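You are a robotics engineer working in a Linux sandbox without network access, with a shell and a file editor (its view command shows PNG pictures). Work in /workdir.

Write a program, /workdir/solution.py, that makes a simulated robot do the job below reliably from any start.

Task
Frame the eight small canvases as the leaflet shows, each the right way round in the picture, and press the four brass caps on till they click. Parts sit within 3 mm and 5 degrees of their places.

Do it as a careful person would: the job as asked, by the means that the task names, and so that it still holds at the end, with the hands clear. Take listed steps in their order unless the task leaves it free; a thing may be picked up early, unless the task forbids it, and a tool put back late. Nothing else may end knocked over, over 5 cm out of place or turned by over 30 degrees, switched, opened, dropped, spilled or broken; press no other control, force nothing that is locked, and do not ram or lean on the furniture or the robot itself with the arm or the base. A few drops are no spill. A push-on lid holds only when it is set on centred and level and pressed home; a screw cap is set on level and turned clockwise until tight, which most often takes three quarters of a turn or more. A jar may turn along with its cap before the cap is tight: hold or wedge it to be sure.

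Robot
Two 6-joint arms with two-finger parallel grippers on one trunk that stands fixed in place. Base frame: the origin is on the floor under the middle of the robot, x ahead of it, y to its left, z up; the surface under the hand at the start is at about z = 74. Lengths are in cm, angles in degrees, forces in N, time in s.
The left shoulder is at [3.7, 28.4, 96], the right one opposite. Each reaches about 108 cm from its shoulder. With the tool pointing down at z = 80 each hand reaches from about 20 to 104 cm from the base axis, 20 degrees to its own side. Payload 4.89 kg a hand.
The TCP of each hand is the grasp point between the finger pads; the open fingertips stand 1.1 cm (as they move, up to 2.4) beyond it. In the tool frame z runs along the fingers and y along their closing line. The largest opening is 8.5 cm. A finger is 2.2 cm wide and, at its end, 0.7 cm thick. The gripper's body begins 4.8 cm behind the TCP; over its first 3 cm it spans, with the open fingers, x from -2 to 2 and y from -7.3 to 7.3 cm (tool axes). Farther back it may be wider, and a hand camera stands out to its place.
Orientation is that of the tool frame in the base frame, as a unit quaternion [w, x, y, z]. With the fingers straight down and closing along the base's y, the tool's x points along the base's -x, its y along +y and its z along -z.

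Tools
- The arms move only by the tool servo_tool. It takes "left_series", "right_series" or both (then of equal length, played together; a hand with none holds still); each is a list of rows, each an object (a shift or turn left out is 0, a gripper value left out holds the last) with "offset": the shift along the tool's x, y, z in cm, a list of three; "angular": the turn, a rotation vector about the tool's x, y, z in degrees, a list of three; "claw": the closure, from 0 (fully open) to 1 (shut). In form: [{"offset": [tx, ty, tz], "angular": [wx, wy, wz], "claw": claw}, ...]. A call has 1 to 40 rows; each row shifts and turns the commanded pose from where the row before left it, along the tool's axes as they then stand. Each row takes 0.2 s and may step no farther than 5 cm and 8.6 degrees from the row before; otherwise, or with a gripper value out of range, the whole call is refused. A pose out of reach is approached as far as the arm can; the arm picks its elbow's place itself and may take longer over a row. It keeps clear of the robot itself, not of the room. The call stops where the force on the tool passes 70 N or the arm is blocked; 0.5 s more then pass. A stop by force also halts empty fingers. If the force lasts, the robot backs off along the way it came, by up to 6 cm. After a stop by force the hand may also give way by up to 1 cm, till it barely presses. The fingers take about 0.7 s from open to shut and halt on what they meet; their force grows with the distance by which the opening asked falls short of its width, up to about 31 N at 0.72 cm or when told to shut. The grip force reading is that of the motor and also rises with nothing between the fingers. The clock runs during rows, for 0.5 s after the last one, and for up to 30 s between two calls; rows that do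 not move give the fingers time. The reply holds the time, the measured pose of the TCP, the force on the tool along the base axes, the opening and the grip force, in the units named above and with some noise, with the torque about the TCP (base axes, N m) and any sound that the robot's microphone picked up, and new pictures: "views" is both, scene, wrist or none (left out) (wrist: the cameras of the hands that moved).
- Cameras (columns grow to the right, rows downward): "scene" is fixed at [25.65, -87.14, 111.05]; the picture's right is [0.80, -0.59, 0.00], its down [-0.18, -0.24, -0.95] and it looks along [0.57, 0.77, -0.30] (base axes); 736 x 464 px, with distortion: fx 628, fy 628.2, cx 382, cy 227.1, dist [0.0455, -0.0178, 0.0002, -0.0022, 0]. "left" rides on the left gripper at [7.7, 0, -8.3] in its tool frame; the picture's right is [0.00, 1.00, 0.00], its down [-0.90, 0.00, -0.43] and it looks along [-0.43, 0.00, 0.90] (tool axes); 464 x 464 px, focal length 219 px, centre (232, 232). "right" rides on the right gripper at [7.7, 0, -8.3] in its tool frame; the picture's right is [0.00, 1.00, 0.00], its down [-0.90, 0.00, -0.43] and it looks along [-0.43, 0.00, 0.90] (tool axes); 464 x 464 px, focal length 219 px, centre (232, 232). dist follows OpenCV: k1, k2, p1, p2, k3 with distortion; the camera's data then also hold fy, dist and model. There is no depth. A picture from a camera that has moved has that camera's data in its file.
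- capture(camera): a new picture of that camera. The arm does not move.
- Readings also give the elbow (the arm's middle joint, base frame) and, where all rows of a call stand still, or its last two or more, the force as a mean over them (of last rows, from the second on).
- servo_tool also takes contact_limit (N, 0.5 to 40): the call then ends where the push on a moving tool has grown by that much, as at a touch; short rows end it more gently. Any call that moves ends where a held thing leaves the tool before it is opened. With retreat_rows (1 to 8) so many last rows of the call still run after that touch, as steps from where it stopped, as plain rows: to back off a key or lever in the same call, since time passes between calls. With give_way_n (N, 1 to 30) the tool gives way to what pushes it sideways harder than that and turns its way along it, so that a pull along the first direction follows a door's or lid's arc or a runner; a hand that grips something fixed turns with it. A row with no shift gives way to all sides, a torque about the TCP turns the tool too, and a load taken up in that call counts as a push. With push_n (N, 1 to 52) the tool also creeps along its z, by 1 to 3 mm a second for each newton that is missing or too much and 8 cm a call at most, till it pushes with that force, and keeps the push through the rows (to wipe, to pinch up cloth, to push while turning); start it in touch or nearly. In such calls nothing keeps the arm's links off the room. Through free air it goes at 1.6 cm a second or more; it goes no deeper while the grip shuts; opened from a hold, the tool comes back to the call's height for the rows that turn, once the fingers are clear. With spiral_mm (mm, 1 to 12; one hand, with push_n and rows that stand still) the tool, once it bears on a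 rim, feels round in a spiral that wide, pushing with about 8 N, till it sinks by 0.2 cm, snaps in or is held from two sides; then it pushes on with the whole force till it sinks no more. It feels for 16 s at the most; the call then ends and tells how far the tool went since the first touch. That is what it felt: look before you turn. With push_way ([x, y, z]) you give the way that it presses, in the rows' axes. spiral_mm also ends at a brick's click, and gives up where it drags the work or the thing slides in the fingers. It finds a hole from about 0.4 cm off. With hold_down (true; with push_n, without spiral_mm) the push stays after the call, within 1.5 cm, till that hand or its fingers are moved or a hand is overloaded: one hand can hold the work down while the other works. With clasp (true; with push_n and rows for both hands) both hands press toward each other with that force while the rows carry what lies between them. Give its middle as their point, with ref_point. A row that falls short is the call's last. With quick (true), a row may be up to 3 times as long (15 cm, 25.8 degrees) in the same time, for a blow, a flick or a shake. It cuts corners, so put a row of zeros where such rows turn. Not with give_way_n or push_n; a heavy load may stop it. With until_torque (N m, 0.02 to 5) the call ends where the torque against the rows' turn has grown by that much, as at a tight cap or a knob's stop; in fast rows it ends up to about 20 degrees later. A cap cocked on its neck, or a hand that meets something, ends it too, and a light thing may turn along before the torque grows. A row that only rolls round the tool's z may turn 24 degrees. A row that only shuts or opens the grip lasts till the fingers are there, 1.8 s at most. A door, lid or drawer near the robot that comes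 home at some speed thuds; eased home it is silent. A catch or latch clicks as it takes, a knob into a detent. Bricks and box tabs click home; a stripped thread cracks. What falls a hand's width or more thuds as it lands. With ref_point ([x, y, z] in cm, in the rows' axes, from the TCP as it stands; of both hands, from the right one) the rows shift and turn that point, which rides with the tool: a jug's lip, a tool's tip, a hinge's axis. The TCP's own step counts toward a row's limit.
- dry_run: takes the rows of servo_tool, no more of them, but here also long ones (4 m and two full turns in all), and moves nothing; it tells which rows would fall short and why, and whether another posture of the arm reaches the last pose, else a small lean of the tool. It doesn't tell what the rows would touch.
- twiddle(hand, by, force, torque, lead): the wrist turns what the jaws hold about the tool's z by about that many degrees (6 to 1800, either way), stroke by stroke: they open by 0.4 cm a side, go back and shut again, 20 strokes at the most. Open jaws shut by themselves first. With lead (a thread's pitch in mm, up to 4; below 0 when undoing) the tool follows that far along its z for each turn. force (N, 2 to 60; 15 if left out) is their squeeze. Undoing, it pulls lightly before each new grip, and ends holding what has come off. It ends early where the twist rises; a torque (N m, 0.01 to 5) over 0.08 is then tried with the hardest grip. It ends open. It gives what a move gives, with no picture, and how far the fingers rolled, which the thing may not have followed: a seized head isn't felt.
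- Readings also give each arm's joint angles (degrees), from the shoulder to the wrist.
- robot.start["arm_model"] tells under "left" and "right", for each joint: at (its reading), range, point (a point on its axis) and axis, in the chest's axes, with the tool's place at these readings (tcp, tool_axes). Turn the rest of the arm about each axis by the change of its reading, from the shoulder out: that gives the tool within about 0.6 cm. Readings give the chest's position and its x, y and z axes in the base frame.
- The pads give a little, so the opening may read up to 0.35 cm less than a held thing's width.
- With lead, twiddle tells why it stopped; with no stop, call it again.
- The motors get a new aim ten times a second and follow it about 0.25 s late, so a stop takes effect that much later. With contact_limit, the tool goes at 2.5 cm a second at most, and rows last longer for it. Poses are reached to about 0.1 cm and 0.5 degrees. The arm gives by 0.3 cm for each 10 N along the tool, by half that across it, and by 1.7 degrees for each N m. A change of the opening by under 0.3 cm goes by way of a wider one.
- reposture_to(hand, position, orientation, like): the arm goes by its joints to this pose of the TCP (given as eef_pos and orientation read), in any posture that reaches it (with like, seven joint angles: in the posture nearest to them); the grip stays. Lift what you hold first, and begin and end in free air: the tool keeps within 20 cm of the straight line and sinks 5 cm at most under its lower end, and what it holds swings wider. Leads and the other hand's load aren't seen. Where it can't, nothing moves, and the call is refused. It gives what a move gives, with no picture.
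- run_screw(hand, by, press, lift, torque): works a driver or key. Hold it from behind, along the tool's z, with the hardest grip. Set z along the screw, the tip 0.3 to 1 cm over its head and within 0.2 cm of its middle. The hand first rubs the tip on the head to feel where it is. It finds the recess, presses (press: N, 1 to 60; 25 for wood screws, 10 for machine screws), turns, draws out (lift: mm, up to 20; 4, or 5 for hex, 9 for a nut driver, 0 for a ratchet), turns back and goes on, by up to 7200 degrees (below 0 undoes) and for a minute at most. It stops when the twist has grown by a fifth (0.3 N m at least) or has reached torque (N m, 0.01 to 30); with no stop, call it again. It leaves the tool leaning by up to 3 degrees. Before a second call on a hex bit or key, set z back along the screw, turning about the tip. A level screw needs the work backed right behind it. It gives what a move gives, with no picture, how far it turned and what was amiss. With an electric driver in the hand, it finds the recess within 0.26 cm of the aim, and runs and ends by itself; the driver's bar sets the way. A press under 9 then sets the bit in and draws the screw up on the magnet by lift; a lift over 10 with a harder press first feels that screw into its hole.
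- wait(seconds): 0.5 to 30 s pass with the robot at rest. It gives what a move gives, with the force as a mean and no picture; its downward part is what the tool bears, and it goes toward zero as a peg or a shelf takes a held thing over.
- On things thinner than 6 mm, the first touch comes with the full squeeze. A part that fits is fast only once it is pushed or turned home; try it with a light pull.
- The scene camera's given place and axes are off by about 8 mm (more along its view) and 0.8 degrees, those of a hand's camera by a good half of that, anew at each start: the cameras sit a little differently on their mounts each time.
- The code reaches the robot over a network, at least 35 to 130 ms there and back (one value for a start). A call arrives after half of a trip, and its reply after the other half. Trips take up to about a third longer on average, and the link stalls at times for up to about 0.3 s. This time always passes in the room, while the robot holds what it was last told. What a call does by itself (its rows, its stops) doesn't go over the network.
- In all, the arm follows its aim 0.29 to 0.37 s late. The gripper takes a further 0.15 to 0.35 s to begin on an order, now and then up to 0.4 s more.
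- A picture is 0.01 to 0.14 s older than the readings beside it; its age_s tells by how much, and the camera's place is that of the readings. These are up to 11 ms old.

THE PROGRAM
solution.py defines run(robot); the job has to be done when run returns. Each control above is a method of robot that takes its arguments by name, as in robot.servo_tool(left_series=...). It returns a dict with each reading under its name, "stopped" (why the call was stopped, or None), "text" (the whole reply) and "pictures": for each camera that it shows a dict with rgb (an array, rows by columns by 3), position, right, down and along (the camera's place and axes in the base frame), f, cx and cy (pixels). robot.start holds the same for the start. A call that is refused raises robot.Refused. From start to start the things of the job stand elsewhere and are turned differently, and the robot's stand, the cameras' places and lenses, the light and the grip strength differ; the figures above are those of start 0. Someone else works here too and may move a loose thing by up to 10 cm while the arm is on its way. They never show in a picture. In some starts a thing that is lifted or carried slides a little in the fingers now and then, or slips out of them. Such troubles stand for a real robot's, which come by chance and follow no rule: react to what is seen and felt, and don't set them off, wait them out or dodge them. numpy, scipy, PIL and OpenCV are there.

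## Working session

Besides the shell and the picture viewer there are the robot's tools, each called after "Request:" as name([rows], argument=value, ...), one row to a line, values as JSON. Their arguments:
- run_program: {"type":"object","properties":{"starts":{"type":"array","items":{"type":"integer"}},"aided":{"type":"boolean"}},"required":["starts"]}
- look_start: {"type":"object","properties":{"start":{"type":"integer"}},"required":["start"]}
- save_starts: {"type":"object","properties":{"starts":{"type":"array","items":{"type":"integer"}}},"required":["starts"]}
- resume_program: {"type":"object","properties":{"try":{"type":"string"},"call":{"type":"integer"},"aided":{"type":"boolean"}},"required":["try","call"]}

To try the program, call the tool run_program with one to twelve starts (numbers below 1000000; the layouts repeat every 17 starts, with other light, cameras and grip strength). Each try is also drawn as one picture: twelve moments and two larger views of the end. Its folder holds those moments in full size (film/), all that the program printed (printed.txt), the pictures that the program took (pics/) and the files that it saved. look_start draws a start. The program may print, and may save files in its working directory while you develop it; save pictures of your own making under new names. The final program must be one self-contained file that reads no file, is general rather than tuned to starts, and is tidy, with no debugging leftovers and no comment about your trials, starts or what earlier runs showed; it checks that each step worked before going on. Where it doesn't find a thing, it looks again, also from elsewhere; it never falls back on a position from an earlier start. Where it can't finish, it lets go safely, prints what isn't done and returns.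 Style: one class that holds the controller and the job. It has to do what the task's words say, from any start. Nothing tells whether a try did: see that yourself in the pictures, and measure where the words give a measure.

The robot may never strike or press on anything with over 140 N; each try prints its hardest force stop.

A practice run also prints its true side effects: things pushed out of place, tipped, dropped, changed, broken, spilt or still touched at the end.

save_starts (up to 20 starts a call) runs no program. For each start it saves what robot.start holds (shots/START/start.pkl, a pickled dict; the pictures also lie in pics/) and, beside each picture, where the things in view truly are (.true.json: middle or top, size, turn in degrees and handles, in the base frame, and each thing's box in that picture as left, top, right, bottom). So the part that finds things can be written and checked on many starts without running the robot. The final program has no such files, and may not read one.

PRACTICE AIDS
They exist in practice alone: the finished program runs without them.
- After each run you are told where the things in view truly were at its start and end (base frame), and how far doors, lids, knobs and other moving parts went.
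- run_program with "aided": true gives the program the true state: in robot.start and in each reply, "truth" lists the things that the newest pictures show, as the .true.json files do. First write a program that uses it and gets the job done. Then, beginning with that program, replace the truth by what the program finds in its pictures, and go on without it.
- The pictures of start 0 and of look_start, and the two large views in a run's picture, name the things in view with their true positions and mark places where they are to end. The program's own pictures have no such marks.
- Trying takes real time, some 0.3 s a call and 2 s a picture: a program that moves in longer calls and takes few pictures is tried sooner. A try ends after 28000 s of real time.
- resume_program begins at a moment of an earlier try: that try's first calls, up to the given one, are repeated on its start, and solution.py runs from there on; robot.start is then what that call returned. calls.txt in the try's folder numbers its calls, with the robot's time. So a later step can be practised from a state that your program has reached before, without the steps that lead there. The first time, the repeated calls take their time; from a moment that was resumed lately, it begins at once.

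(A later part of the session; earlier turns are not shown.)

```bash
cd /workdir/dev; cat e_job.py
```

```text
    # ------------------------------------------------------------ planning

    def places(self, part):
        """The free places for a part, as poses on the board."""
        level = BOARD[2]
        if part.kind == 'canvas':
            free = [flat(*SLOTS[COLOURS.index(part.name)], level)]
        elif part.name == 'long rail':
            free = [flat(0, side * PINS[0][1], level) for side in (1, -1)]
        elif part.name == 'short rail':
            free = [flat(side * PINS[0][0], 0, level, 90) for side in (1, -1)]
        else:
            free = [flat(x, y, level + RAILS['long rail'][2]) for x, y in PINS]
        taken = [other.place for other in self.parts if other.name == part.name and other.place is not None]
        return [place for place in free if all(np.linalg.norm((place - t)[:2, 3]) > 1 for t in taken)]

    def holds(self, part, pose, cloud=None, placing=False):
        """For each hand and style, the cheapest grip that works on the part at a pose."""
        best = {}
        for hand, grip in product(SIDES, grips(part)):
            tool = pose @ grip.tool
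            cost = grip.cost / 2 + strain(self.arms[hand], tool)
            key = (hand, grip.style)
            if cost >= best.get(key, (np.inf,))[0] or (placing and grip.rolled):
                continue
            if cloud is not None:
                opening = grip.width + 0.5 if placing else grip.opening
                room = self.room_for(tool, grip.width, opening, cloud)
                cost += np.inf if room < 0.1 else 0.0 if placing else 3 * max(0.9 - room, 0)
            if cost < best.get(key, (np.inf,))[0]:
                best[key] = (cost, grip)
        return best

    def plan(self, part):
        """Chooses hand and grip, and a place on the board or else a spot for a new grip."""
        cloud = self.cloud(part)
        picks = self.holds(part, part.pose, cloud)
        if not picks:
            raise RuntimeError('no grip reaches it')
        settings = [(self.holds(part, self.board.pose @ place, cloud, True), place)
                    for place in self.places(part)]
        settings = [(options, place) for options, place in settings if options]
        if not settings:
            raise RuntimeError('its place is out of reach')
        direct = [(picks[key][0] + options[key][0], key, place)
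                  for options, place in settings for key in options if key in picks]
        cost, key, place = min(direct, key=lambda entry: entry[0], default=(np.inf, None, None))
        first = min(picks, key=lambda way: picks[way][0])
        options = min((options for options, _ in settings), key=lambda o: min(c for c, _ in o.values()))
        if cost > picks[first][0] + min(c for c, _ in options.values()) + 4.5:
            spot = self.stopover(part, first, options, cloud)
            if spot is not None:
                return SimpleNamespace(hand=first[0], grip=picks[first][1], place=None, spot=spot)
        if key is None:
            raise RuntimeError('no way to bring it to its place')
        return SimpleNamespace(hand=key[0], grip=picks[key][1], place=place, spot=None)

    def stopover(self, part, way, onward, cloud):
        """A free spot where a part held one way can be laid down and taken up another way."""
        hand, style = way
        seats = grips(part)
        arriving = [grip for grip in seats if grip.style == style]
        leaving = sorted(((cost + grip.cost / 2, side, grip) for (side, kept), (cost, _) in onward.items()
                          for grip in seats if grip.style == kept), key=lambda entry: entry[0])[:12]
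        ground = np.unique(np.round(cloud * (1, 1, 0)), axis=0)
        best, lowest = None, np.inf
        for x, y, yaw in product(range(66, 92, 3), range(-54, 58, 3),
                                 [0] if part.kind == 'cap' else range(0, 360, 30)):
            spot = flat(x, y, TABLE, yaw)
            cost = np.linalg.norm((spot - part.pose)[:2, 3]) / 40
            if cost >= lowest:
                continue
            room, margin = self.footing(part, spot, ground[(abs(ground[:, :2] - (x, y)) < 20).all(1)])
            if room < 2 or margin < 2:
                continue
            cost += max(4.5 - room, 0) + max(5 - margin, 0) / 2
            cost += min(strain(self.arms[hand], spot @ grip.tool) for grip in arriving)
            if cost < lowest:
                cost += min(rest + strain(self.arms[side], spot @ grip.tool) for rest, side, grip in leaving)
            if cost < lowest:
                best, lowest = spot, cost
        return best

    def board_station(self):
        """Where the board can slide to, past the loose parts, so that the arms reach it best."""
        ground = np.unique(np.round(self.cloud(self.board) * (2, 2, 0)) / 2, axis=0)
        start = self.board.pose
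        least = min(1.0, self.footing(self.board, start, ground)[0] - 0.2)
        jobs = [(place[:3, 3], self.arms['left' if part.pose[1, 3] > 0 else 'right'].base,
                 (4 if part.kind == 'rail' else 1) / len(self.places(part)))
                for part in self.others(self.board) for place in self.places(part)]
        if not jobs:
            return start
        points, shoulders, weights = (np.array(values) for values in zip(*jobs))
        stations = []
        for dx, dy, turn in product(range(-16, 1), range(-10, 11), range(-24, 25, 4)):
            pose = flat(dx, dy) @ start @ flat(yaw=turn)
            margin = self.table_margin(carried(pose, slab(BOARD)))
            if margin > 2 or not (dx or dy or turn):
                stretch = np.linalg.norm((carried(pose, points) - shoulders)[:, :2], axis=1) - 89
                cost = weights @ np.maximum(stretch, 0) ** 2 / 30 + max(5 - margin, 0) ** 2 / 4
                stations.append((cost + np.hypot(dx, dy) / 10 + abs(turn) / 20 + bool(dx or dy or turn), dx, dy, turn))
        for _, dx, dy, turn in sorted(stations):
            poses = (flat(s * dx, s * dy) @ start @ flat(yaw=s * turn) for s in np.linspace(1, 0.1, 10))
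            if all(self.footing(self.board, pose, ground)[0] > least for pose in poses):
                return flat(dx, dy) @ start @ flat(yaw=turn)
        return start

    def handle(self, station):
        """The best hand, tool pose on the board and width for sliding the board to a station.

        It is held by a bare block, or by the canvas on one.
        """
        choices = []
        for canvas, hand, yaw, lean in product(self.parts[:len(SLOTS)], SIDES, (90, 270), (0, -12, 12)):
            if canvas.place is None:
                place, width, height = self.places(canvas)[0], BLOCK[0], 0.12
            else:
                place, width, height = canvas.place, CANVAS[0], 0.5
            seat = place @ backed(pointing(0, 0, height + abs(lean) / 50, yaw, lean), fingertip(width))
            cost = sum(strain(self.arms[hand], pose @ seat) for pose in (self.board.pose, station))
            cost += abs(place[0, 3]) / 3 + abs(lean) / 12 + (hand != self.working) / 2
            choices.append((cost, hand, seat, width))
        return min(choices, key=lambda choice: choice[0])[1:]

    # ------------------------------------------------------------ handling

    def draw_board_near(self):
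        """Slides the board to where it is easy to work on."""
        for _ in range(3):
            station = self.board_station()
            if np.allclose(station, self.board.pose):
                return
            hand, seat, width = self.handle(station)
            opening = width + (1.2 if width == BLOCK[0] else 0.6)
            if not (self.track_board(self.travel(hand, backed(self.board.pose @ seat, 9), opening, True))
                    and self.track_board(self.move(hand, backed(self.board.pose @ seat, 2), look=True))):
                self.search(self.board, hand)
                continue
            gripped = not self.go(hand, self.board.pose @ seat, 0.4, contact_limit=5)
            if gripped:
                self.grip(hand, 0)
                gripped = abs(self.gap(hand) - width) < 0.4
            if gripped:
                self.go(hand, station @ seat, 0.6, contact_limit=15)
                self.board.pose = levelled(self.tool(hand) @ inverse(seat), TABLE)
            self.grip(hand, opening)
            if not self.track_board(self.move(hand, backed(self.aim[hand], 11), look=True)):
                self.search(self.board, hand)

    def spot_again(self, part, view):
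        """Finds a loose part in a new picture; True if it is still about where it was."""
        before = part.pose
        pose = self.check(part, before, [view])
        if pose is None:
            self.search(part, view.hand)
            return False
        part.pose = pose @ flat(yaw=yaw_of(before) - yaw_of(pose)) if part.kind == 'cap' else pose
        return np.linalg.norm((pose - before)[:2, 3]) < 0.8

    def pick(self, part):
        """Takes up a part, looking at it twice on the way down, and returns the plan for it."""
        for _ in range(5):
            plan = self.plan(part)
            hand, grip = plan.hand, plan.grip
            if not self.spot_again(part, self.travel(hand, backed(part.pose @ grip.tool, 9), grip.opening, True)):
                continue
            view = self.move(hand, backed(part.pose @ grip.tool, part.size[2] + 0.6), look=True)
            if self.spot_again(part, view):
                break
        else:
            raise RuntimeError('it keeps moving')
        if part.kind == 'canvas':
            part.face = face_seen(view, part.pose)
        tool = part.pose @ grip.tool
        self.move(hand, backed(tool, part.size[2]))
        if self.go(hand, tool, 0.4, contact_limit=5):
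            raise RuntimeError('the fingers met something')
        self.grip(hand, 0)
        if abs(self.gap(hand) - grip.width) > 0.35:
            raise RuntimeError('the fingers did not close on it')
        error = step_between(tool, self.tool(hand)) * (1, 0, 1, 0, 1, 0)
        seat = inverse(grip.tool @ stepped(error))
        self.held = SimpleNamespace(part=part, hand=hand, seat=seat, width=grip.width, style=grip.style,
                                    origin=part.pose, gauged=False, clicked=False)
        return plan

    def carry(self, goal):
        """Lifts the held part clear of the pins and brings it over a pose; returns that pose.

        A rail or a cap is turned whichever way suits the arm.
        """
        held, arm = self.held, self.arms[self.held.hand]
        cloud = self.cloud(held.part)
        turns = {'canvas': [0], 'rail': [0, 180], 'cap': range(0, 360, 5)}[held.part.kind]

        def cost(pose):
            tool = pose @ inverse(held.seat)
            return (min(strain(arm, tool), 50 - posture(arm, tool)[0])
                    + 30 * max(0.2 - self.room_for(tool, held.width, held.width + 0.5, cloud), 0))

        goal = min((goal @ flat(yaw=turn) for turn in turns), key=cost)
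        height = TABLE + PIN_TOP + (1.5 if held.part.kind == 'cap' else 0.8)
        self.move(held.hand, raised(self.aim[held.hand], max(height - held.part.pose[2, 3], 0)), pace=1.5)
        self.travel(held.hand, raised(goal, height - goal[2, 3]) @ inverse(held.seat))
        return goal

    def gauge(self, view):
        """Measures how the held part sits in the fingers, between whose pads it may have slid.

        Once a rail has been measured, what is likely to change is its tilt about the pads.
        """
        held = self.held
        part, start = held.part, view.tool @ held.seat
        if part.kind == 'canvas':
            across = abs(held.seat[1, :3]) > 0.5
            sliding = np.r_[~across, across]
            fit = fit_model(part, start, [view], [], np.where(sliding, (0.6, 0.6, 0.6, 6, 6, 6), 0.2),
                            (12, 6, 3, 2), brush_terms)
            fit.pose = start @ stepped(step_between(start, fit.pose) * sliding)
        else:
            slack = GRIPPED[part.kind]
            if part.kind == 'rail' and held.gauged:
                x, _, z = np.radians(carried(inverse(held.seat), (0, 0, 1.55)))
                slack = np.vstack([np.diag(slack * (0.05, 1, 1, 1, 1, 1)), 4 * np.array([-z, 0, x, 0, 1, 0])])
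            firm = fit_model(part, start, [view], self.others(part), slack, (12, 8, 4, 3, 2, 2))
            slid = fit_model(part, start, [view], self.others(part), SLID[part.kind], (20, 14, 10, 6, 4, 2, 2))
            fit = slid if slid.support > firm.support + 0.15 else firm
        if fit.support > 0.6:
            held.seat, held.gauged = inverse(view.tool) @ fit.pose, True
            part.pose = fit.pose

    def let_go(self):
        """Opens the fingers, backs off and returns a picture from there."""
        held, self.held = self.held, None
        self.grip(held.hand, min(held.width + 0.4, OPEN))
        self.move(held.hand, backed(self.aim[held.hand], 2.5), pace=1.2)
        return self.move(held.hand, backed(self.aim[held.hand], 8), look=True)

    def lay_down(self, spot):
        held = self.held
        spot = self.carry(spot)
        self.gauge(self.move(held.hand, raised(spot, 1.5) @ inverse(held.seat), look=True))
        self.move(held.hand, raised(spot, 1.0) @ inverse(held.seat))
        self.go(held.hand, raised(spot, -0.6) @ inverse(held.seat), 0.15, contact_limit=2.5)
        self.let_go()
        held.part.pose = spot

    def line_up(self, goal):
        """Brings the held part to a pose close by, and again with a small swing if it lands askew."""
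        held = self.held
        tool = goal @ inverse(held.seat)
        self.move(held.hand, tool)
        for _ in range(6):
            if np.radians(abs(step_between(goal, held.part.pose)[5])) * held.part.size[0] < 0.06:
                return
            self.arrive(held.hand, [raised(tool, 0.12) @ flat(yaw=0.7), tool])

    def take_aim(self, place, height):
        """Measures the held part and the board in one picture; False if the board has moved.

        A rail or cap is held a little outside the frame for it, where it hides no edge.
        """
        held = self.held
        tool = raised(self.board.pose @ place, height) @ inverse(held.seat)
        outward = self.board.pose[:3, :2] @ unit(place[:2, 3])
        tools = [flat(*(out * outward)) @ tool for out in (3.5, 2.5) if held.part.kind != 'canvas']
        view = self.move(held.hand, next((pose for pose in tools if posture(self.arms[held.hand], pose)[0] > 0.3),
                                         tool), look=True)
        self.gauge(view)
        return self.track_board(view)

    def fit(self, place):
        """Brings the held part over its place, lines it up by sight and lowers it home by feel."""
        held = self.held
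        hand, part = held.hand, held.part
        place = inverse(self.board.pose) @ self.carry(self.board.pose @ place)
        entry = BLOCK[2] if part.kind == 'canvas' else PIN_TOP - place[2, 3] - part.low[0, 2]
        hover = entry + 0.8 + part.low[0, 2]
        seat = {'canvas': self.seat_canvas, 'rail': self.seat_rail, 'cap': self.seat_cap}[part.kind]
        for attempt in range(5):
            if not self.take_aim(place, hover):
                self.search(self.board, hand)
                place = inverse(self.board.pose) @ self.carry(self.board.pose @ place)
                self.take_aim(place, hover)
            radius, angle = 0.08 * np.sqrt(max(attempt - 1, 0)), 2.4 * attempt
            goal = flat(radius * np.cos(angle), radius * np.sin(angle)) @ self.board.pose @ place
            self.move(hand, raised(goal, hover) @ inverse(held.seat))
            self.line_up(raised(goal, entry + 0.4))
            if seat(goal @ inverse(held.seat), entry):
                return place
            self.move(hand, raised(self.aim[hand], goal[2, 3] + hover - part.pose[2, 3]), pace=0.5)
        raise RuntimeError('it would not go home')

    def set_down(self, tool):
        """Lowers the hand till it touches; True if that is at the given pose."""
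        hand = self.held.hand
        self.go(hand, raised(tool, -0.5), 0.2, contact_limit=5)
        return self.tool(hand)[2, 3] - tool[2, 3] < 0.45

    def seat_canvas(self, tool, entry):
        return not self.go(self.held.hand, raised(tool, entry - 0.5), 0.09, contact_limit=4) and self.set_down(tool)

    def step_past(self, tool, level):
        """Steps a rail down past a level. If it comes to rest there, tells the twist on the hand."""
        hand = self.held.hand
        for depth in np.linspace(-0.1, 0.5, 5):
            self.move(hand, raised(tool, level - depth))
            twist = self.reading[f'{hand}_torque'] @ tool[:3, 1]
            if abs(twist) > 0.19 or self.reading[f'{hand}_wrist_force'][2] > 3.5:
                return twist
        return None

    def seat_rail(self, tool, entry):
        """Lowers a rail over its pins, keeping it to the outside, where the laps have most room.

        A short rail that still rests on a shoulder is lifted and moved away from that end.
        """
        hand, part = self.held.hand, self.held.part
        outward = unit((part.pose - self.board.pose)[:3, 3] * (1, 1, 0))
        if self.step_past(tool, entry) is not None:
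            return False
        if part.name == 'long rail':
            return self.set_down(tool) and not self.go(hand, flat(*(0.15 * outward)) @ self.aim[hand])
        shoulder, shift = part.low[0, 2], 0.1 * outward
        for _ in range(4):
            self.arrive(hand, [raised(tool, shoulder + 0.3), raised(flat(*shift) @ tool, shoulder + 0.3)])
            tool = flat(*shift) @ tool
            twist = self.step_past(tool, shoulder)
            if twist is None:
                return self.set_down(tool)
            shift = 0.1 * np.cross(tool[:3, 1], (0, 0, 1)) * np.clip(twist / 0.19, -1, 1) + 0.05 * outward
        return False

    def seat_cap(self, tool, entry):
        """Sets a cap over its pin and presses it down as hard as the fingers can hold it."""
        held = self.held
        if self.go(held.hand, raised(tool, entry - 0.55), 0.08, contact_limit=9):
            return False
        self.go(held.hand, raised(tool, -2.2), 0.08, contact_limit=20)
        held.clicked = self.heard_click()
        return self.tool(held.hand)[2, 3] - tool[2, 3] < 0.45

    def heard_click(self):
        return any(sound in self.reading['text'] for sound in ('snap', 'click'))

    def press_cap(self, hand, place):
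        """Presses a cap that sits on its pin home from above, with the shut fingertips."""
        axes = self.aim[hand][:3, :3]
        tip = (-np.clip(axes[2, 0] / 0.2, -0.9, 0.9), 0, fingertip(0))
        for force in (22, 35):
            tool = framed(carried(self.board.pose @ place, (0, 0, CAP[2])) - axes @ tip, axes)
            self.move(hand, raised(tool, 2), 0)
            self.go(hand, raised(tool, -2), 0.15, contact_limit=force)
            clicked = self.heard_click()
            self.move(hand, raised(tool, 2))
            self.track_board(self.move(hand, backed(raised(tool, 2), 7), OPEN, True))
            if clicked:
                return
        raise RuntimeError('it did not click')

    def verify(self, part, place, view):
        """Where on the board a canvas or rail that was let go is seen, if that is its place."""
        for again in (False, True):
            if again:
                view = self.overlook(view.hand, *part.pose[:2, 3], 20)
            self.track_board(view)
            fit = fit_model(part, self.board.pose @ place, [view], self.others(part), SEATED, (6, 4, 2, 2),
                            brush_terms if part.kind == 'canvas' else edge_terms)
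            error = abs(step_between(self.board.pose @ place, fit.pose))
            if fit.support > 0.5 and error[:2].max() < 0.35 and error[5] < 4:
                return inverse(self.board.pose) @ fit.pose
        raise RuntimeError('it is not in its place')

    def bring(self, part):
        """Takes one part to its place, or to a spot from which it can go there."""
        if part.pose is None or part.troubles:
            self.search(part, self.working)
        costs = [cost for place in self.places(part)
                 for cost, _ in self.holds(part, self.board.pose @ place, placing=True).values()]
        if min(costs, default=np.inf) > 1.5:
            self.draw_board_near()
        self.make_room(part)
        plan = self.pick(part)
        if plan.spot is not None:
            self.lay_down(plan.spot)
            return
        place = self.fit(plan.place)
        held, view = self.held, self.let_go()
        if part.kind == 'cap':
            self.track_board(view)
            if not held.clicked:
                self.press_cap(held.hand, place)
        else:
            place = self.verify(part, place, view)
        part.place = place
        self.board = new_board(self.board.pose, [other for other in self.parts if other.place is not None])

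    def make_room(self, part):
        """Moves the nearest loose part aside if it leaves the fingers no room at this one."""
        loose = [other for other in self.others(part) if other is not self.board]
        if loose and not self.holds(part, part.pose, self.cloud(part)) and self.holds(part, part.pose):
            self.pick(min(loose, key=lambda other: self.footing(part, part.pose, carried(other.pose, other.skin))))
            self.put_aside()

    def put_aside(self):
        held = self.held
        way = (held.hand, held.style)
        spot = self.stopover(held.part, way, {way: (0.0, None)}, self.cloud(held.part))
        self.lay_down(held.origin if spot is None else spot)

    def free_hand(self):
        """Lays down what the hand holds and draws it back from the table."""
        hand = self.working
        if self.held:
            self.put_aside()
        if hand and self.aim[hand][2, 3] < TABLE + 11:
            self.grip(hand, max(self.gap(hand), 1) + 0.8)
            self.rise(hand)

    def attempt(self, name, step, *arguments):
        """Runs a step and tells if it went through; if not, says why and frees the hand."""
        for failures, action in enumerate((lambda: step(*arguments), self.free_hand, self.free_hand)):
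            try:
                action()
                return not failures
            except (RuntimeError, self.robot.Refused) as trouble:
                print(f'{name}: {trouble}')
        return False

    def assemble(self):
        """Fits the parts in the leaflet's order. Of like parts, one that gave trouble waits."""
        for _ in range(4 * len(self.parts)):
            waiting = [part for part in self.parts if part.place is None]
            if not waiting:
                return
            part = min((part for part in waiting if part.name == waiting[0].name), key=lambda part: part.troubles)
            if part.troubles > 5:
                return
            part.troubles += not self.attempt(part.name, self.bring, part)

    def work(self):
        if any(self.attempt('survey', self.take_stock) for _ in range(2)):
            self.attempt('board', self.draw_board_near)
            self.assemble()
        self.attempt('parking', self.park, self.working or 'left')
        missing = [part.name for part in self.parts if part.place is None]
        print('Not fitted: ' + ', '.join(missing) if missing else 'The picture is framed and all four caps clicked.')


def run(robot):
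    Framer(robot).work()
```

```bash
cd /workdir/dev; cat dbg.py; cat sum.sh; cat off.py; cat show.py; cat t_st.py; ls /workdir /workdir/runs 2>/dev/null | head -80
```

```text
"""dev wrapper: logs what the Framer does"""
import os; os.environ['OMP_NUM_THREADS']='1'; os.environ['OPENBLAS_NUM_THREADS']='1'
import sys,pickle,time,traceback,copy
import src
from src import *
def P(T):
    if T is None: return 'None'
    return '(%.2f %.2f %.2f y%.2f t%.1f)'%(*T[:3,3],yaw_of(T),tilt_of(T))
def V(v): return '['+' '.join(('%.2f'%x).replace('-0.00','0').replace('0.00','0').replace('0.','.') if abs(x)<10 else '%.1f'%x for x in v)+']'
class Dbg(Framer):
    def __init__(s,robot):
        s.f=open('log.txt','w',buffering=1); s.n=0; s.nv=0; s.views=[]; s.depth=0; s.t0=time.time()
        super().__init__(robot)
        me=s
        def w(thing,start,*a,**k):
            r=fit_model(thing,start,*a,**k)
            if me.loud and not(r.support>.85 and abs(step_between(start,r.pose)[:3]).max()<.08 and abs(step_between(start,r.pose)[3:]).max()<.3): me.log('    fit','brush' if len(a)>4 and a[4] is brush_terms else '',thing.name,'v%d'%a[0][0].id,'sup %.2f'%r.support,'n',r.seen,'d',V(step_between(start,r.pose)))
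            return r
        src.fit_model=w
        s.loud=False
    def log(s,*a): print('%4.0f #%d'%(s.reading['t'],s.n),*a,file=s.f)
    def truth(s,part):
        T=[t for t in s.reading.get('truth') or [] if t['name'].split()[0]==part.name.split()[0] or (part.name=='cap' and 'cap' in t['name']) or (part.name=='board' and 'board' in t['name'])]
        if not T or part.pose is None: return ''
        t=min(T,key=lambda t:np.hypot(*(np.array(t['centre'][:2])-part.pose[:2,3]))); return 'TRUE %s z%.1f y%s t%s'%(t['centre'][:2],t['foot_top_z'][0],t['yaw'],t['tilt'])
    def servo(s,hand,poses,gap=None,still=0,**k):
        s.n+=(len(poses)+still+39)//40
        try: return super().servo(hand,poses,gap,still,**k)
        finally:
            L=s.reading
            extra=[l[:150] for l in L['text'].split('\n') if l and not l.startswith(('t:','left_','right_','chest','left joints','right joints','truth'))]
            err=step_between(poses[-1],s.tool(hand)) if poses else np.zeros(6)
            if ('contact_limit' in k and s.held) or 'push_n' in k or extra or abs(err[:3]).max()>.5 or gap==0 or abs(err[3:]).max()>1:
                s.log('  servo',*['%s%s'%(a[0],b) for a,b in k.items() if a!='views'],'left %.2f'%(s.tool(hand)[2,3]-poses[-1][2,3]) if poses else '','err',V(err),'F',V(L.get(hand+'_mean force',L[hand+'_wrist_force'])),'T',V(L[hand+'_torque']),'gap',s.gap(hand),*['TOUCH' if 'as much as' in e else e for e in extra])
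    def view(s,hand,pic):
        v=super().view(hand,pic); v.id=s.nv; s.nv+=1
        d={k:x for k,x in vars(v).items() if k not in('image','clear')}; d.update(rgb=np.array(pic['rgb']),white=s.white[hand],call=s.n,truth=s.reading.get('truth'),things=[(t.name,t.pose,t.place) for t in [s.board]+s.parts],held=s.held and (s.parts.index(s.held.part) if False else [i for i,p in enumerate(s.parts) if p is s.held.part][0],s.held.seat,getattr(s.held.part,'face',None)))
        os.makedirs('views',exist_ok=True); pickle.dump(d,open('views/%03d.pkl'%v.id,'wb'))
        return v
    def state(s): return {k:v for k,v in vars(s).items() if k in('mount','white','working','held','table','standing','board','parts','aim','arms')}
    def calibrate(s,h,v):
        r=super().calibrate(h,v); s.log('calib',h,r,V(step_between(np.eye(4),s.mount[h])),P(s.board.pose),s.truth(s.board)); return r
    def take_stock(s):
        super().take_stock(); s.log('stock; standing',len(s.standing),'missing',[p.name for p in s.parts if p.pose is None]); s.loud=True
        pickle.dump(s.state(),open('stock.pkl','wb'))
    def board_station(s):
        r=super().board_station(); s.log('station',P(s.board.pose),'->',P(r)); return r
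    def plan(s,part):
        t=time.time(); r=super().plan(part); s.log('plan',part.name,P(part.pose),r.hand,r.grip.style,'place',P(r.place),'spot',P(r.spot),'%.1fs'%(time.time()-t)); return r
    def search(s,t,*a):
        s.log('SEARCH',t.name,P(t.pose),s.truth(t)); r=super().search(t,*a); s.log('found',t.name,P(t.pose),s.truth(t)); return r
    def let_go(s,*a,**k):
        p=s.held.part; s.log('let go',P(inverse(s.board.pose)@p.pose)); r=super().let_go(*a,**k); s.log('released',p.name,P(p.pose),s.truth(p),'board',P(s.board.pose)); return r
    def attempt(s,name,step,*a):
        s.log('=====',name); pickle.dump(s.state(),open('state_%d.pkl'%s.n,'wb'))
        def st(*a):
            try: step(*a)
            except Exception as e: s.log('TROUBLE',repr(e)); raise
        return super().attempt(name,st,*a)
    def seat_rail(s,tool,entry):
        s.steps=[]; r=super().seat_rail(tool,entry); s.log('  rail',r,' '.join(s.steps)); s.steps=None; return r
    def move(s,hand,goal,*a,**k):
        r=super().move(hand,goal,*a,**k)
        if getattr(s,'steps',None) is not None: s.steps.append('%.2f:%.2f/%.1f'%(s.held.part.pose[2,3]-TABLE-BOARD[2],s.reading[hand+'_torque']@goal[:3,1],s.reading[hand+'_wrist_force'][2]))
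        return r
    def gauge(s,v):
        b=s.held.seat; super().gauge(v); d=step_between(b,s.held.seat)
        if abs(d[:3]).max()>.1 or abs(d[3:]).max()>.7: s.log('  GAUGE',V(d),P(s.held.part.pose),s.truth(s.held.part))
def run(robot):
    d=Dbg(robot)
    try:
        import exp; getattr(exp,'go',lambda d:d.work())(d)
    except Exception: d.log(traceback.format_exc()); print(traceback.format_exc()[-200:])
    d.log('END real %.0fs cpu %.0fs'%(time.time()-d.t0,time.process_time()))
#!/bin/sh
# short digest of run logs
for d in /workdir/runs/$1_start${2:-*}; do echo "## $d"; grep -E 'TROUBLE|SEARCH|found|GAUGE|rail False|station|stock|Traceback|END|heard: [^s]|left the|out of reach|spot \(|calib . False|Error' $d/log.txt | sed 's/ err \[[^]]*\]//; s/ t0.0//g; s/ 74.00//g' | cut -c1-${3:-200}; done
import os; os.environ['OMP_NUM_THREADS']='1'; os.environ['OPENBLAS_NUM_THREADS']='1'
import sys,pickle,time; sys.path.insert(0,'/workdir')
from src import *
from sheet import sheet
np.set_printoptions(precision=3,suppress=True,linewidth=170)
NOM=np.array([[0,1,0],[-.9023,0,-.4311],[-.4311,0,.9023]]).T
STARTS=[0,1,3,4,5,7,8,9,10,11,14,15]
def white_of(ims):
    px=np.concatenate([i[:250:4,::4].reshape(-1,3) for i in ims]).astype(float)
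    b=px.min(1); m=b>0.75*np.percentile(b,95)
    return np.median(px[m],0)
def mkview(s,white,mount=np.eye(4),mode='tcp'):
    C=np.array([s['right'],s['down'],s['along']]).T; u,_,vt=np.linalg.svd(C); C=u@vt
    p=np.array(s['position'])
    if mode=='tcp': p=s['tcp']+C@NOM.T@np.array([7.7,0,-8.3])
    if mode=='tool': C=s['R']@NOM; p=s['tcp']+s['R']@np.array([7.7,0,-8.3])
    v=SimpleNamespace(hand=s['cam'],image=(s['rgb']/white).astype(np.float32),given=framed(p,C),focal=s['f'],centre=np.array([s['cx'],s['cy']])-.5,gap=s['gap'],tool=framed(s['tcp'],s['R']),truth=s['truth'],rgb=s['rgb'])
    v.pose=v.given@mount; v.clear=clear_of_hand(v); return v
def load(st,mode='tcp'):
    S=pickle.load(open(f'/workdir/runs/008_start{st}/shots.pkl','rb')); V={}
    for h in SIDES:
        s=[x for x in S if x['cam']==h][:14]; w=white_of([x['rgb'] for x in s[:4]])
        V[h]=[mkview(x,w,mode=mode) for x in s]
    T={}
    for x in S:
        for t in x['truth'] or []: T[(t['name'],tuple(t['centre']))]=t
    return V,list(T.values())
def tpose(t): return flat(t['centre'][0],t['centre'][1],t['foot_top_z'][0],t['yaw'])
def draw(v,things,sc=1,mask=True):
    im=np.clip(v.image*215,0,255).astype(np.uint8)[...,::-1].copy()
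    if mask: im[v.clear<.5,:2]//=2
    im=cv2.resize(im,None,fx=sc,fy=sc,interpolation=cv2.INTER_CUBIC)
    for t in things:
        P,px,n,st=outline(v,t,[o for o in things if o is not t])
        if not len(P): continue
        o,s=edge_offsets(v,px,n,st,2)
        for p,oo,ss in zip(px,o,s):
            x,y=np.round((p+.5)*sc-.5).astype(int); cv2.circle(im,(x,y),0 if sc<2 else 1,(0,255,0) if abs(oo)<1 and ss>.05 else (255,0,255),-1)
    return im

def calload(st):
    V,T=load(st); M,B=pickle.load(open('/workdir/dev/cal.pkl','rb'))[st]
    for h in SIDES:
        for v in V[h]: v.pose=v.given@M[h]
    b=new_board(); b.pose=B
    return V,T,b
def thing_of(t):
    n=t['name']
    o=new_canvas(n.split()[0]) if 'canvas' in n else new_rail(n.split()[0]+' rail') if 'rail' in n else new_cap() if 'cap' in n else new_board()
    o.pose=tpose(t)
    if 'rail' in n and t['size'][0]<5: o.pose=o.pose@flat(yaw=90)
    return o
def rview(run,i):
    import glob
    d=pickle.load(open(glob.glob('/workdir/runs/%s/views/%03d.pkl'%(run.replace('s','_start') if 's' in run else run+'*',i))[0],'rb')); v=SimpleNamespace(**d)
    v.image=np.float32(v.rgb/v.white); v.clear=clear_of_hand(v); v.objs=[]; v.hp=None
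    for k,(n,p,pl) in enumerate(v.things):
        o=new_board() if n=='board' else new_cap() if n=='cap' else new_rail(n) if 'rail' in n else new_canvas(n)
        o.pose=p; o.place=pl
        if v.held and v.held[0]==k-1:
            v.hp=o; o.pose=v.tool@v.held[1]
            if v.held[2] is not None: o.face=v.held[2]
        if p is not None: v.objs.append(o)
    v.all=v.objs; v.objs=[new_board(v.all[0].pose,[o for o in v.all if o.place is not None])]+[o for o in v.all[1:] if o.place is None] if v.all else []
    return v
def u8(im): return np.clip(im[...,::-1]*215,0,255).astype(np.uint8)
from off import *
ims=[];lab=[]
sc=int(sys.argv[1])
for a in sys.argv[2:]:
    run,ids=a.split(':')
    for i in ids.split(','):
        v=rview(run,int(i)); ims.append(draw(v,v.objs,sc,False)[:370*sc]); lab.append(run+':'+i)
sheet(ims,min(len(ims),4//sc),'/workdir/v/a.png',1,lab)
from off import *
import glob
for d in sys.argv[1:]:
  for p in glob.glob('/workdir/runs/%s/stock.pkl'%d):
    f=Framer.__new__(Framer); vars(f).update(pickle.load(open(p,'rb')))
    if f.board.pose[0,1]<0: f.board.pose=f.board.pose@flat(yaw=180)
    t=time.time(); st=f.board_station(); out=[]
    o=f.board.pose; f.board.pose=st
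    for part in f.parts[:10:1]+f.parts[10:11]+f.parts[12:13]:
        for place in f.places(part):
            out.append(min([c for c,_ in f.holds(part,st@place,placing=True).values()],default=9))
    print(p[14:26],o[:2,3].round(1),round(yaw_of(o)),'->',st[:2,3].round(1),round(yaw_of(st)),'%.1fs'%(time.time()-t),np.round(out,1))
/workdir:
__pycache__
base.py
dev
lay.py
m1.py
m2.py
meas.py
pics
runs
sheet.py
shots
solution.py
start0
t1.py
t2.py
t3.py
v
x.pkl

/workdir/runs:
002_start0
003_start0
004_start1
005_start0
006_start0
007_start0
008_start0
008_start1
008_start10
008_start11
008_start14
008_start15
008_start3
008_start4
008_start5
008_start7
008_start8
008_start9
009_start0
010_start0
011_start0
012_start0
012_start1
012_start10
012_start3
012_start5
013_start5
014_start0
014_start3
014_start4
015_start0
015_start10
015_start4
016_start1
016_start2
016_start4
016_start5
016_start6
016_start7
```

```bash
cd /workdir; sh dev/sum.sh 016 2 220; sh dev/sum.sh 016 6 220; sh dev/sum.sh 016 7 200 | head -30
```

```text
## /workdir/runs/016_start2
  71 #27 stock; standing 414 missing []
  71 #27 station (78.56 3.02 y-12.86) -> (78.56 3.02 y-12.86)
 153 #50   GAUGE [0 -.01 -.35 -.36 0 0] (82.73 6.67 76.56 y-12.88 t0.7) TRUE [82.7, 6.7] z76.5 y-13.0 t1
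 269 #110   GAUGE [0 -.02 -.47 .08 0 0] (80.87 -2.07 76.22 y-12.61 t0.4) TRUE [80.9, -2.0] z76.2 y-13.0 t0
 288 #122 TROUBLE RuntimeError('no grip reaches it')
 288 #122 SEARCH green (113.36 39.28 y-87.81) TRUE [68.8, 52.3] z74.0 y28.0 t0
 296 #125 found green (115.12 38.21 74.51 y-16.10 t9.9) TRUE [68.8, 52.3] z74.0 y28.0 t0
 296 #125 TROUBLE RuntimeError('no grip reaches it')
 296 #125 SEARCH green (115.12 38.21 74.51 y-16.10 t9.9) TRUE [68.8, 52.3] z74.0 y28.0 t0
 303 #128 found green (114.77 38.38 74.49 y-16.35 t13.2) TRUE [68.8, 52.3] z74.0 y28.0 t0
 303 #128 TROUBLE RuntimeError('no grip reaches it')
 303 #128 SEARCH green (114.77 38.38 74.49 y-16.35 t13.2) TRUE [68.8, 52.3] z74.0 y28.0 t0
 309 #131 found green (114.31 38.53 75.09 y-19.91 t14.7) TRUE [68.8, 52.3] z74.0 y28.0 t0
 309 #131 TROUBLE RuntimeError('no grip reaches it')
 309 #131 SEARCH green (114.31 38.53 75.09 y-19.91 t14.7) TRUE [68.8, 52.3] z74.0 y28.0 t0
 342 #145 found green (68.81 52.25 y28.14) TRUE [68.8, 52.3] z74.0 y28.0 t0
 526 #250   GAUGE [.03 0 -.06 0 -.76 .01] (92.87 -0.33 79.15 y-102.73 t1.0) TRUE [92.9, -0.3] z78.9 y77.0 t1
 685 #330   servo left 0.04 F [.70 -.40 -.30] T [.01 .01 -.03] gap 1.68 right hand out of reach, approached as far as the arm can: row 1 (row 1: joint 3 at its end (1 is at the shoulder); short by 1.0 cm and 7.0 degrees)
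 686 #331   servo left 0.73 F [1.10 .80 .50] T [-.03 -.01 .01] gap 1.68 right hand out of reach, approached as far as the arm can: row 1 (row 1: joint 3 at its end (1 is at the shoulder); short by 1.3 cm and 6.0 degrees)
 688 #332   servo left 0.71 F [.70 -.10 .20] T [-.01 -.02 -.01] gap 1.68 right hand out of reach, approached as far as the arm can: row 1 (row 1: joint 3 at its end (1 is at the shoulder); short by 1.5 cm and 7.0 degrees
 688 #333   servo left 1.11 F [0 -.90 .50] T [0 -.02 .01] gap 1.68 right hand out of reach, approached as far as the arm can: row 1 (row 1: joint 3 at its end (1 is at the shoulder); short by 1.4 cm and 7.0 degrees)
 688 #334   servo left 1.11 F [0 -.90 .50] T [0 -.02 .01] gap 1.68 right hand out of reach, approached as far as the arm can: row 1 (row 1: joint 3 at its end (1 is at the shoulder); short by 1.4 cm and 7.0 degrees)
 688 #334 TROUBLE Refused('row 1 steps farther than a row can; nothing moved')
 704 #342 SEARCH cap (78.00 -24.00 y100.00) TRUE [90.5, -10.5] z77.5 y102.0 t0
 712 #346 found cap (77.75 -24.03 y100.00) TRUE [90.5, -10.5] z77.5 y102.0 t0
 733 #355   GAUGE [.11 .07 .14 0 0 0] (97.81 11.60 79.49 y136.99 t0.4) TRUE [90.5, -10.5] z77.5 y102.0 t0
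 780 #375 TROUBLE RuntimeError('it did not click')
 780 #375 SEARCH cap (95.77 9.98 77.47 y137.44 t1.3) TRUE [90.5, -10.5] z77.5 y102.0 t0
 809 #389 found cap (75.48 11.02 76.65 y0.00) TRUE [66.9, 16.5] z77.5 y111.0 t0
 827 #391 SEARCH cap (75.48 11.02 76.65 y0.00) TRUE [66.9, 16.5] z77.5 y111.0 t0
 857 #405 found cap (75.51 11.08 76.65 y-2.54) TRUE [66.9, 16.5] z77.5 y111.0 t0
 870 #407 SEARCH cap (75.51 11.08 76.65 y-2.54) TRUE [66.9, 16.5] z77.5 y111.0 t0
 899 #421 found cap (75.51 11.02 76.65 y-2.27) TRUE [66.9, 16.5] z77.5 y111.0 t0
 910 #423 SEARCH cap (75.51 11.02 76.65 y-2.27) TRUE [66.9, 16.5] z77.5 y111.0 t0
1002 #461 TROUBLE RuntimeError('it is nowhere to be seen')
1002 #461 SEARCH cap (75.51 11.02 76.65 y-2.27) TRUE [66.9, 16.5] z77.5 y111.0 t0
1042 #476 found cap (75.52 11.02 76.65 y-0.20) TRUE [66.9, 16.5] z77.5 y111.0 t0
1054 #478 SEARCH cap (75.52 11.02 76.65 y-0.20) TRUE [66.9, 16.5] z77.5 y111.0 t0
1084 #492 found cap (75.49 11.05 76.70 y-0.20) TRUE [66.9, 16.5] z77.5 y111.0 t0
1099 #494 SEARCH cap (75.49 11.05 76.70 y-0.20) TRUE [66.9, 16.5] z77.5 y111.0 t0
1128 #508 found cap (75.50 11.07 76.70 y1.76) TRUE [66.9, 16.5] z77.5 y111.0 t0
1139 #510 SEARCH cap (75.50 11.07 76.70 y1.76) TRUE [66.9, 16.5] z77.5 y111.0 t0
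1168 #524 found cap (75.51 11.06 76.70 y3.32) TRUE [66.9, 16.5] z77.5 y111.0 t0
1180 #526 SEARCH cap (75.51 11.06 76.70 y3.32) TRUE [66.9, 16.5] z77.5 y111.0 t0
1210 #540 found cap (75.46 11.06 76.70 y5.11) TRUE [66.9, 16.5] z77.5 y111.0 t0
1222 #542 SEARCH cap (75.46 11.06 76.70 y5.11) TRUE [66.9, 16.5] z77.5 y111.0 t0
1250 #556 found cap (75.49 11.06 76.67 y0.00) TRUE [66.9, 16.5] z77.5 y111.0 t0
1250 #556 TROUBLE RuntimeError('it keeps moving')
1250 #556 SEARCH cap (75.49 11.06 76.67 y0.00) TRUE [66.9, 16.5] z77.5 y111.0 t0
1289 #571 found cap (75.52 11.04 76.67 y0.48) TRUE [66.9, 16.5] z77.5 y111.0 t0
1301 #573 SEARCH cap (75.52 11.04 76.67 y0.48) TRUE [66.9, 16.5] z77.5 y111.0 t0
1331 #587 found cap (75.46 11.05 76.67 y0.98) TRUE [66.9, 16.5] z77.5 y111.0 t0
1342 #589 SEARCH cap (75.46 11.05 76.67 y0.98) TRUE [66.9, 16.5] z77.5 y111.0 t0
1371 #603 found cap (75.48 11.05 76.67 y2.82) TRUE [66.9, 16.5] z77.5 y111.0 t0
1383 #605 SEARCH cap (75.48 11.05 76.67 y2.82) TRUE [66.9, 16.5] z77.5 y111.0 t0
1413 #619 found cap (75.48 11.06 76.67 y3.20) TRUE [66.9, 16.5] z77.5 y111.0 t0
1425 #621 SEARCH cap (75.48 11.06 76.67 y3.20) TRUE [66.9, 16.5] z77.5 y111.0 t0
1455 #635 found cap (75.50 11.06 76.62 y3.20) TRUE [66.9, 16.5] z77.5 y111.0 t0
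1469 #637 SEARCH cap (75.50 11.06 76.62 y3.20) TRUE [66.9, 16.5] z77.5 y111.0 t0
1499 #651 found cap (75.51 11.04 76.62 y4.49) TRUE [66.9, 16.5] z77.5 y111.0 t0
1499 #651 TROUBLE RuntimeError('it keeps moving')
1499 #651 SEARCH cap (75.51 11.04 76.62 y4.49) TRUE [66.9, 16.5] z77.5 y111.0 t0
1532 #666 found cap (75.50 11.06 76.64 y0.00) TRUE [66.9, 16.5] z77.5 y111.0 t0
1548 #668 SEARCH cap (75.50 11.06 76.64 y0.00) TRUE [66.9, 16.5] z77.5 y111.0 t0
1577 #682 found cap (75.48 11.06 76.64 y1.16) TRUE [66.9, 16.5] z77.5 y111.0 t0
1589 #684 SEARCH cap (75.48 11.06 76.64 y1.16) TRUE [66.9, 16.5] z77.5 y111.0 t0
1618 #698 found cap (75.54 11.05 76.64 y2.29) TRUE [66.9, 16.5] z77.5 y111.0 t0
1629 #700 SEARCH cap (75.54 11.05 76.64 y2.29) TRUE [66.9, 16.5] z77.5 y111.0 t0
1659 #714 found cap (75.53 11.03 76.64 y2.47) TRUE [66.9, 16.5] z77.5 y111.0 t0
1670 #716 SEARCH cap (75.53 11.03 76.64 y2.47) TRUE [66.9, 16.5] z77.5 y111.0 t0
1699 #730 found cap (75.49 11.05 76.64 y3.23) TRUE [66.9, 16.5] z77.5 y111.0 t0
1710 #732 SEARCH cap (75.49 11.05 76.64 y3.23) TRUE [66.9, 16.5] z77.5 y111.0 t0
1739 #746 found cap (75.51 11.03 76.64 y5.72) TRUE [66.9, 16.5] z77.5 y111.0 t0
1739 #746 TROUBLE RuntimeError('it keeps moving')
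1743 #747 END real 2355s cpu 249s
## /workdir/runs/016_start6
  69 #27 stock; standing 396 missing []
  69 #27 station (78.36 0.55 y-86.54) -> (76.36 -2.45 y-90.54)
 115 #34 station (76.52 -2.28 y-89.45) -> (76.52 -2.28 y-89.45)
 380 #174   GAUGE [.07 .04 .02 0 1.01 .19] (62.47 -3.18 79.23 y92.01 t1.4) TRUE [62.5, -3.3] z79.1 y92.0 t0
 386 #180   rail False 3.50:0.13/1.0 3.35:0.30/1.9
 399 #192   rail False 3.54:0.08/-0.6 3.37:0.26/1.4
 407 #199   rail False 3.52:0.08/2.4 3.53:0.06/6.2
 425 #215   rail False 3.44:0.09/-1.6 3.23:0.15/-1.3 3.10:0.02/-0.8 3.03:0.02/1.8 2.80:0.12/0.0
 433 #221   rail False 3.52:0.15/1.2 3.45:0.26/2.5
 434 #222 TROUBLE RuntimeError('it would not go home')
 486 #256 SEARCH long rail (84.00 -27.00 y0.00) TRUE [83.9, -26.9] z74.0 y0.0 t0
 493 #259 found long rail (83.93 -26.91 y0.37) TRUE [83.9, -26.9] z74.0 y0.0 t0
 530 #281 TROUBLE RuntimeError('it is not in its place')
 530 #281 SEARCH long rail (87.23 -2.68 75.10 y91.58 t0.1) TRUE [87.2, -2.7] z75.1 y91.0 t0
 535 #284 found long rail (87.24 -2.70 75.03 y91.50) TRUE [87.2, -2.7] z75.1 y91.0 t0
 544 #288 TROUBLE RuntimeError('the fingers met something')
 547 #290 SEARCH long rail (87.12 -2.70 75.03 y91.74) TRUE [87.2, -2.7] z75.1 y91.0 t0
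 553 #293 found long rail (87.23 -2.71 75.02 y91.48 t0.1) TRUE [87.2, -2.7] z75.1 y91.0 t0
 563 #297 TROUBLE RuntimeError('the fingers met something')
 566 #299 SEARCH long rail (87.11 -2.72 75.02 y91.71 t0.1) TRUE [87.2, -2.7] z75.1 y91.0 t0
 572 #302 found long rail (87.23 -2.70 75.01 y91.52) TRUE [87.2, -2.7] z75.1 y91.0 t0
 581 #306 TROUBLE RuntimeError('the fingers met something')
 584 #308 SEARCH long rail (87.11 -2.72 75.01 y91.73) TRUE [87.2, -2.7] z75.1 y91.0 t0
 590 #311 found long rail (87.22 -2.68 75.04 y91.43 t0.3) TRUE [87.2, -2.7] z75.1 y91.0 t0
 600 #315 TROUBLE RuntimeError('the fingers met something')
 605 #318 END real 826s cpu 75s
## /workdir/runs/016_start7
  69 #27 stock; standing 371 missing []
  69 #27 station (82.43 12.05 y-5.65) -> (79.43 2.05 y-1.65)
 119 #34 station (79.33 2.30 y-1.68) -> (79.33 2.30 y-1.68)
 217 #86 SEARCH blue (83.69 56.31 y78.08) TRUE [92.1, 51.1] z74.0 y75.0 t0
 224 #90 found blue (92.14 51.06 y74.63) TRUE [92.1, 51.1] z74.0 y75.0 t0
 467 #233 station (79.74 2.21 y-2.08) -> (79.74 -7.79 y1.92)
 477 #238 station (79.69 2.21 y-2.06) -> (79.69 -7.79 y1.94)
 486 #243 station (79.71 2.20 y-2.06) -> (79.71 -6.80 y-2.06)
 495 #248 TROUBLE RuntimeError('its place is out of reach')
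 495 #248 SEARCH short rail (80.30 -23.61 y1.68) TRUE [80.3, -23.6] z74.0 y2.0 t0
 502 #251 found short rail (80.32 -23.62 y1.67) TRUE [80.3, -23.6] z74.0 y2.0 t0
 502 #251 station (79.69 2.22 y-2.02) -> (79.69 -7.78 y1.98)
 514 #256 station (79.70 2.20 y-2.07) -> (79.70 -6.80 y-2.07)
 522 #261 station (79.69 2.21 y-2.04) -> (79.69 -7.79 y1.96)
 532 #266 TROUBLE RuntimeError('its place is out of reach')
 532 #266 SEARCH short rail (80.32 -23.62 y1.67) TRUE [80.3, -23.6] z74.0 y2.0 t0
 539 #269 found short rail (80.35 -23.65 y1.71) TRUE [80.3, -23.6] z74.0 y2.0 t0
 539 #269 station (79.70 2.21 y-2.10) -> (79.70 -6.79 y-2.10)
 550 #274 station (79.70 2.20 y-2.06) -> (79.70 -6.80 y-2.06)
 559 #279 station (79.69 2.22 y-2.04) -> (79.69 -7.78 y1.96)
 568 #284 TROUBLE RuntimeError('its place is out of reach')
 568 #284 SEARCH short rail (80.35 -23.65 y1.71) TRUE [80.3, -23.6] z74.0 y2.0 t0
 575 #287 found short rail (80.33 -23.63 y1.70) TRUE [80.3, -23.6] z74.0 y2.0 t0
 575 #287 station (79.71 2.22 y-2.07) -> (79.71 -7.78 y1.93)
 586 #292 station (79.70 2.22 y-2.04) -> (79.70 -7.78 y1.96)
 595 #297 station (79.71 2.22 y-2.09) -> (79.71 -7.78 y1.91)
 604 #302 TROUBLE RuntimeError('its place is out of reach')
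 604 #302 SEARCH short rail (80.33 -23.63 y1.70) TRUE [80.3, -23.6] z74.0 y2.0 t0
 611 #305 found short rail (80.32 -23.63 y1.69) TRUE [80.3, -23.6] z74.0 y2.0 t0
```

```bash
cd /workdir; sh dev/sum.sh 016 1 220; sh dev/sum.sh 016 5 220; grep -h '  rail' runs/016_start{1,2,5,6,7}/log.txt | cut -c1-330
```

```text
## /workdir/runs/016_start1
  72 #27 stock; standing 374 missing []
  72 #27 station (84.22 -4.04 y-154.08) -> (79.22 -8.04 y-178.08)
 121 #34 station (79.33 -7.86 y-175.07) -> (79.33 -7.86 y-175.07)
 127 #36 SEARCH purple (79.47 18.46 y77.58) TRUE [79.3, 11.6] z74.0 y76.0 t0
 134 #40 found purple (79.24 11.62 y75.57) TRUE [79.3, 11.6] z74.0 y76.0 t0
 181 #63   GAUGE [0 .02 -.51 .34 0 0] (76.53 -12.49 76.34 y-174.99) TRUE [76.5, -12.5] z76.3 y-175.0 t0
 485 #229 station (79.40 -7.78 y-174.69) -> (79.40 -17.78 y-178.69)
 495 #234 station (79.33 -7.75 y-174.58) -> (79.33 -17.75 y-178.58)
 504 #239 station (79.33 -7.76 y-174.49) -> (79.33 -17.76 y-178.49)
 514 #244 plan short rail (76.68 -37.71 y2.07) right (0, 0, 0) place None spot (78.00 -39.00 y-60.00) 4.3s
 540 #257 station (79.34 -7.76 y-174.53) -> (79.34 -15.76 y-178.53)
 553 #262 station (79.33 -7.75 y-174.53) -> (79.33 -15.75 y-178.53)
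 563 #267 station (79.32 -7.74 y-174.58) -> (79.32 -15.74 y-178.58)
 774 #376   GAUGE [-.08 .01 .11 0 0 0] (95.32 6.22 79.28 y40.40) TRUE [94.6, -17.1] z77.5 y-3.0 t0
 804 #388 END real 1160s cpu 89s
## /workdir/runs/016_start5
  72 #27 stock; standing 489 missing []
  72 #27 station (84.51 -4.52 y-16.87) -> (79.51 -7.52 y-0.87)
 121 #34 station (79.48 -7.44 y-1.03) -> (79.48 -7.44 y-1.03)
 503 #243 station (79.93 -7.46 y-0.66) -> (79.93 -17.46 y-0.66)
 512 #248 station (79.87 -7.42 y-0.64) -> (79.87 -17.42 y-0.64)
 522 #253 station (79.87 -7.43 y-0.58) -> (79.87 -17.43 y-0.58)
 736 #364 END real 1037s cpu 75s
 407 #180   rail True 3.42:0.04/-1.5 3.28:0.05/-1.1 3.15:0.08/-1.5 3.01:0.00/-0.6 2.89:0.01/-1.6
 440 #200   rail True 3.43:0.07/-0.8 3.29:0.04/-1.5 3.16:0.06/-0.4 3.01:0.05/-1.1 2.85:0.06/-0.3
 480 #226   rail True 2.25:-0.02/-1.1 2.14:0.01/-1.4 1.93:0.03/-0.8 1.81:0.02/-1.0 1.68:0.05/-0.4 1.34:0.06/0.2 1.21:0.10/0.7 1.09:0.04/0.0 0.82:0.05/-0.1 0.77:0.04/1.5
 612 #300   rail True 2.23:0.01/-0.3 2.01:-0.01/-1.0 2.01:-0.05/-0.5 1.92:-0.05/0.2 1.68:-0.04/-0.7 1.25:-0.05/-1.2 1.14:0.00/-0.8 0.90:-0.01/-0.4 0.85:-0.08/0.6 0.83:-0.07/0.6
 436 #194   rail True 3.33:0.01/-1.2 3.21:0.08/-1.1 3.18:0.05/0.1 2.90:0.03/-1.2 2.87:0.02/-1.1
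 468 #214   rail True 3.44:0.05/-1.6 3.31:0.03/-1.6 3.26:0.07/-0.4 2.92:0.03/-1.1 2.83:0.06/-0.2
 502 #239   rail True 2.35:0.02/-1.4 2.22:-0.01/-0.2 2.05:0.06/0.6 1.79:-0.01/0.0 1.66:-0.01/0.7 1.28:0.00/-0.5 1.04:-0.02/-0.2 1.00:0.02/0.7 0.77:-0.07/0.3 0.56:-0.03/-0.3
 540 #264   rail True 2.29:0.02/-1.4 2.17:0.04/0.7 2.13:0.19/1.5 1.85:-0.04/0.0 1.69:-0.00/0.1 1.35:0.01/0.7 1.14:0.01/1.4 1.04:-0.02/0.7 0.78:0.02/0.2 0.68:0.06/0.6
 416 #184   rail True 3.42:0.05/-1.6 3.29:0.07/-1.2 3.17:0.05/0.1 3.03:0.01/-0.5 2.88:0.06/-1.0
 455 #210   rail True 3.47:0.06/-0.7 3.18:0.08/-0.4 3.06:0.04/-1.1 3.06:0.07/-2.6 2.80:0.02/-1.5
 498 #240   rail True 2.26:-0.00/0.0 2.15:0.01/-0.2 2.00:-0.02/-1.4 1.80:0.02/-0.9 1.66:-0.03/-0.3 1.24:-0.07/-0.6 1.22:-0.04/-0.8 1.06:-0.00/0.1 0.89:0.01/0.2 0.70:0.01/0.2
 564 #280   rail True 2.26:-0.03/-1.1 2.14:0.02/-1.7 2.04:0.03/-0.1 1.79:-0.01/-1.6 1.69:0.01/-0.2 1.22:-0.03/-1.9 1.09:-0.01/0.3 0.97:0.02/-0.2 0.85:0.00/-0.9 0.69:-0.07/-0.8
 386 #180   rail False 3.50:0.13/1.0 3.35:0.30/1.9
 399 #192   rail False 3.54:0.08/-0.6 3.37:0.26/1.4
 407 #199   rail False 3.52:0.08/2.4 3.53:0.06/6.2
 425 #215   rail False 3.44:0.09/-1.6 3.23:0.15/-1.3 3.10:0.02/-0.8 3.03:0.02/1.8 2.80:0.12/0.0
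 433 #221   rail False 3.52:0.15/1.2 3.45:0.26/2.5
 482 #253   rail True 3.41:0.10/-0.6 3.28:-0.00/-1.2 3.20:-0.00/-0.8 3.03:0.03/-1.3 2.86:0.02/-0.2
 522 #277   rail True 3.54:0.09/-0.5 3.28:0.04/-1.2 3.15:0.02/-1.2 3.06:0.02/-0.6 2.89:0.03/-0.6
 395 #183   rail True 3.53:0.03/-0.7 3.35:0.07/-1.0 3.17:0.07/-1.2 2.94:0.08/-1.1 2.82:0.06/-1.2
 424 #203   rail True 3.34:0.06/-0.7 3.29:0.05/-1.0 3.11:0.06/-1.6 2.95:0.05/-0.5 2.81:0.05/-0.5
 463 #230   rail True 2.24:0.00/-0.6 2.11:0.03/-0.8 1.97:0.01/-0.7 1.80:0.03/-0.6 1.66:0.03/-0.9 1.29:0.04/0.2 1.07:0.04/-0.3 1.02:-0.00/-0.6 0.89:0.06/0.9 0.76:0.05/-0.5
```

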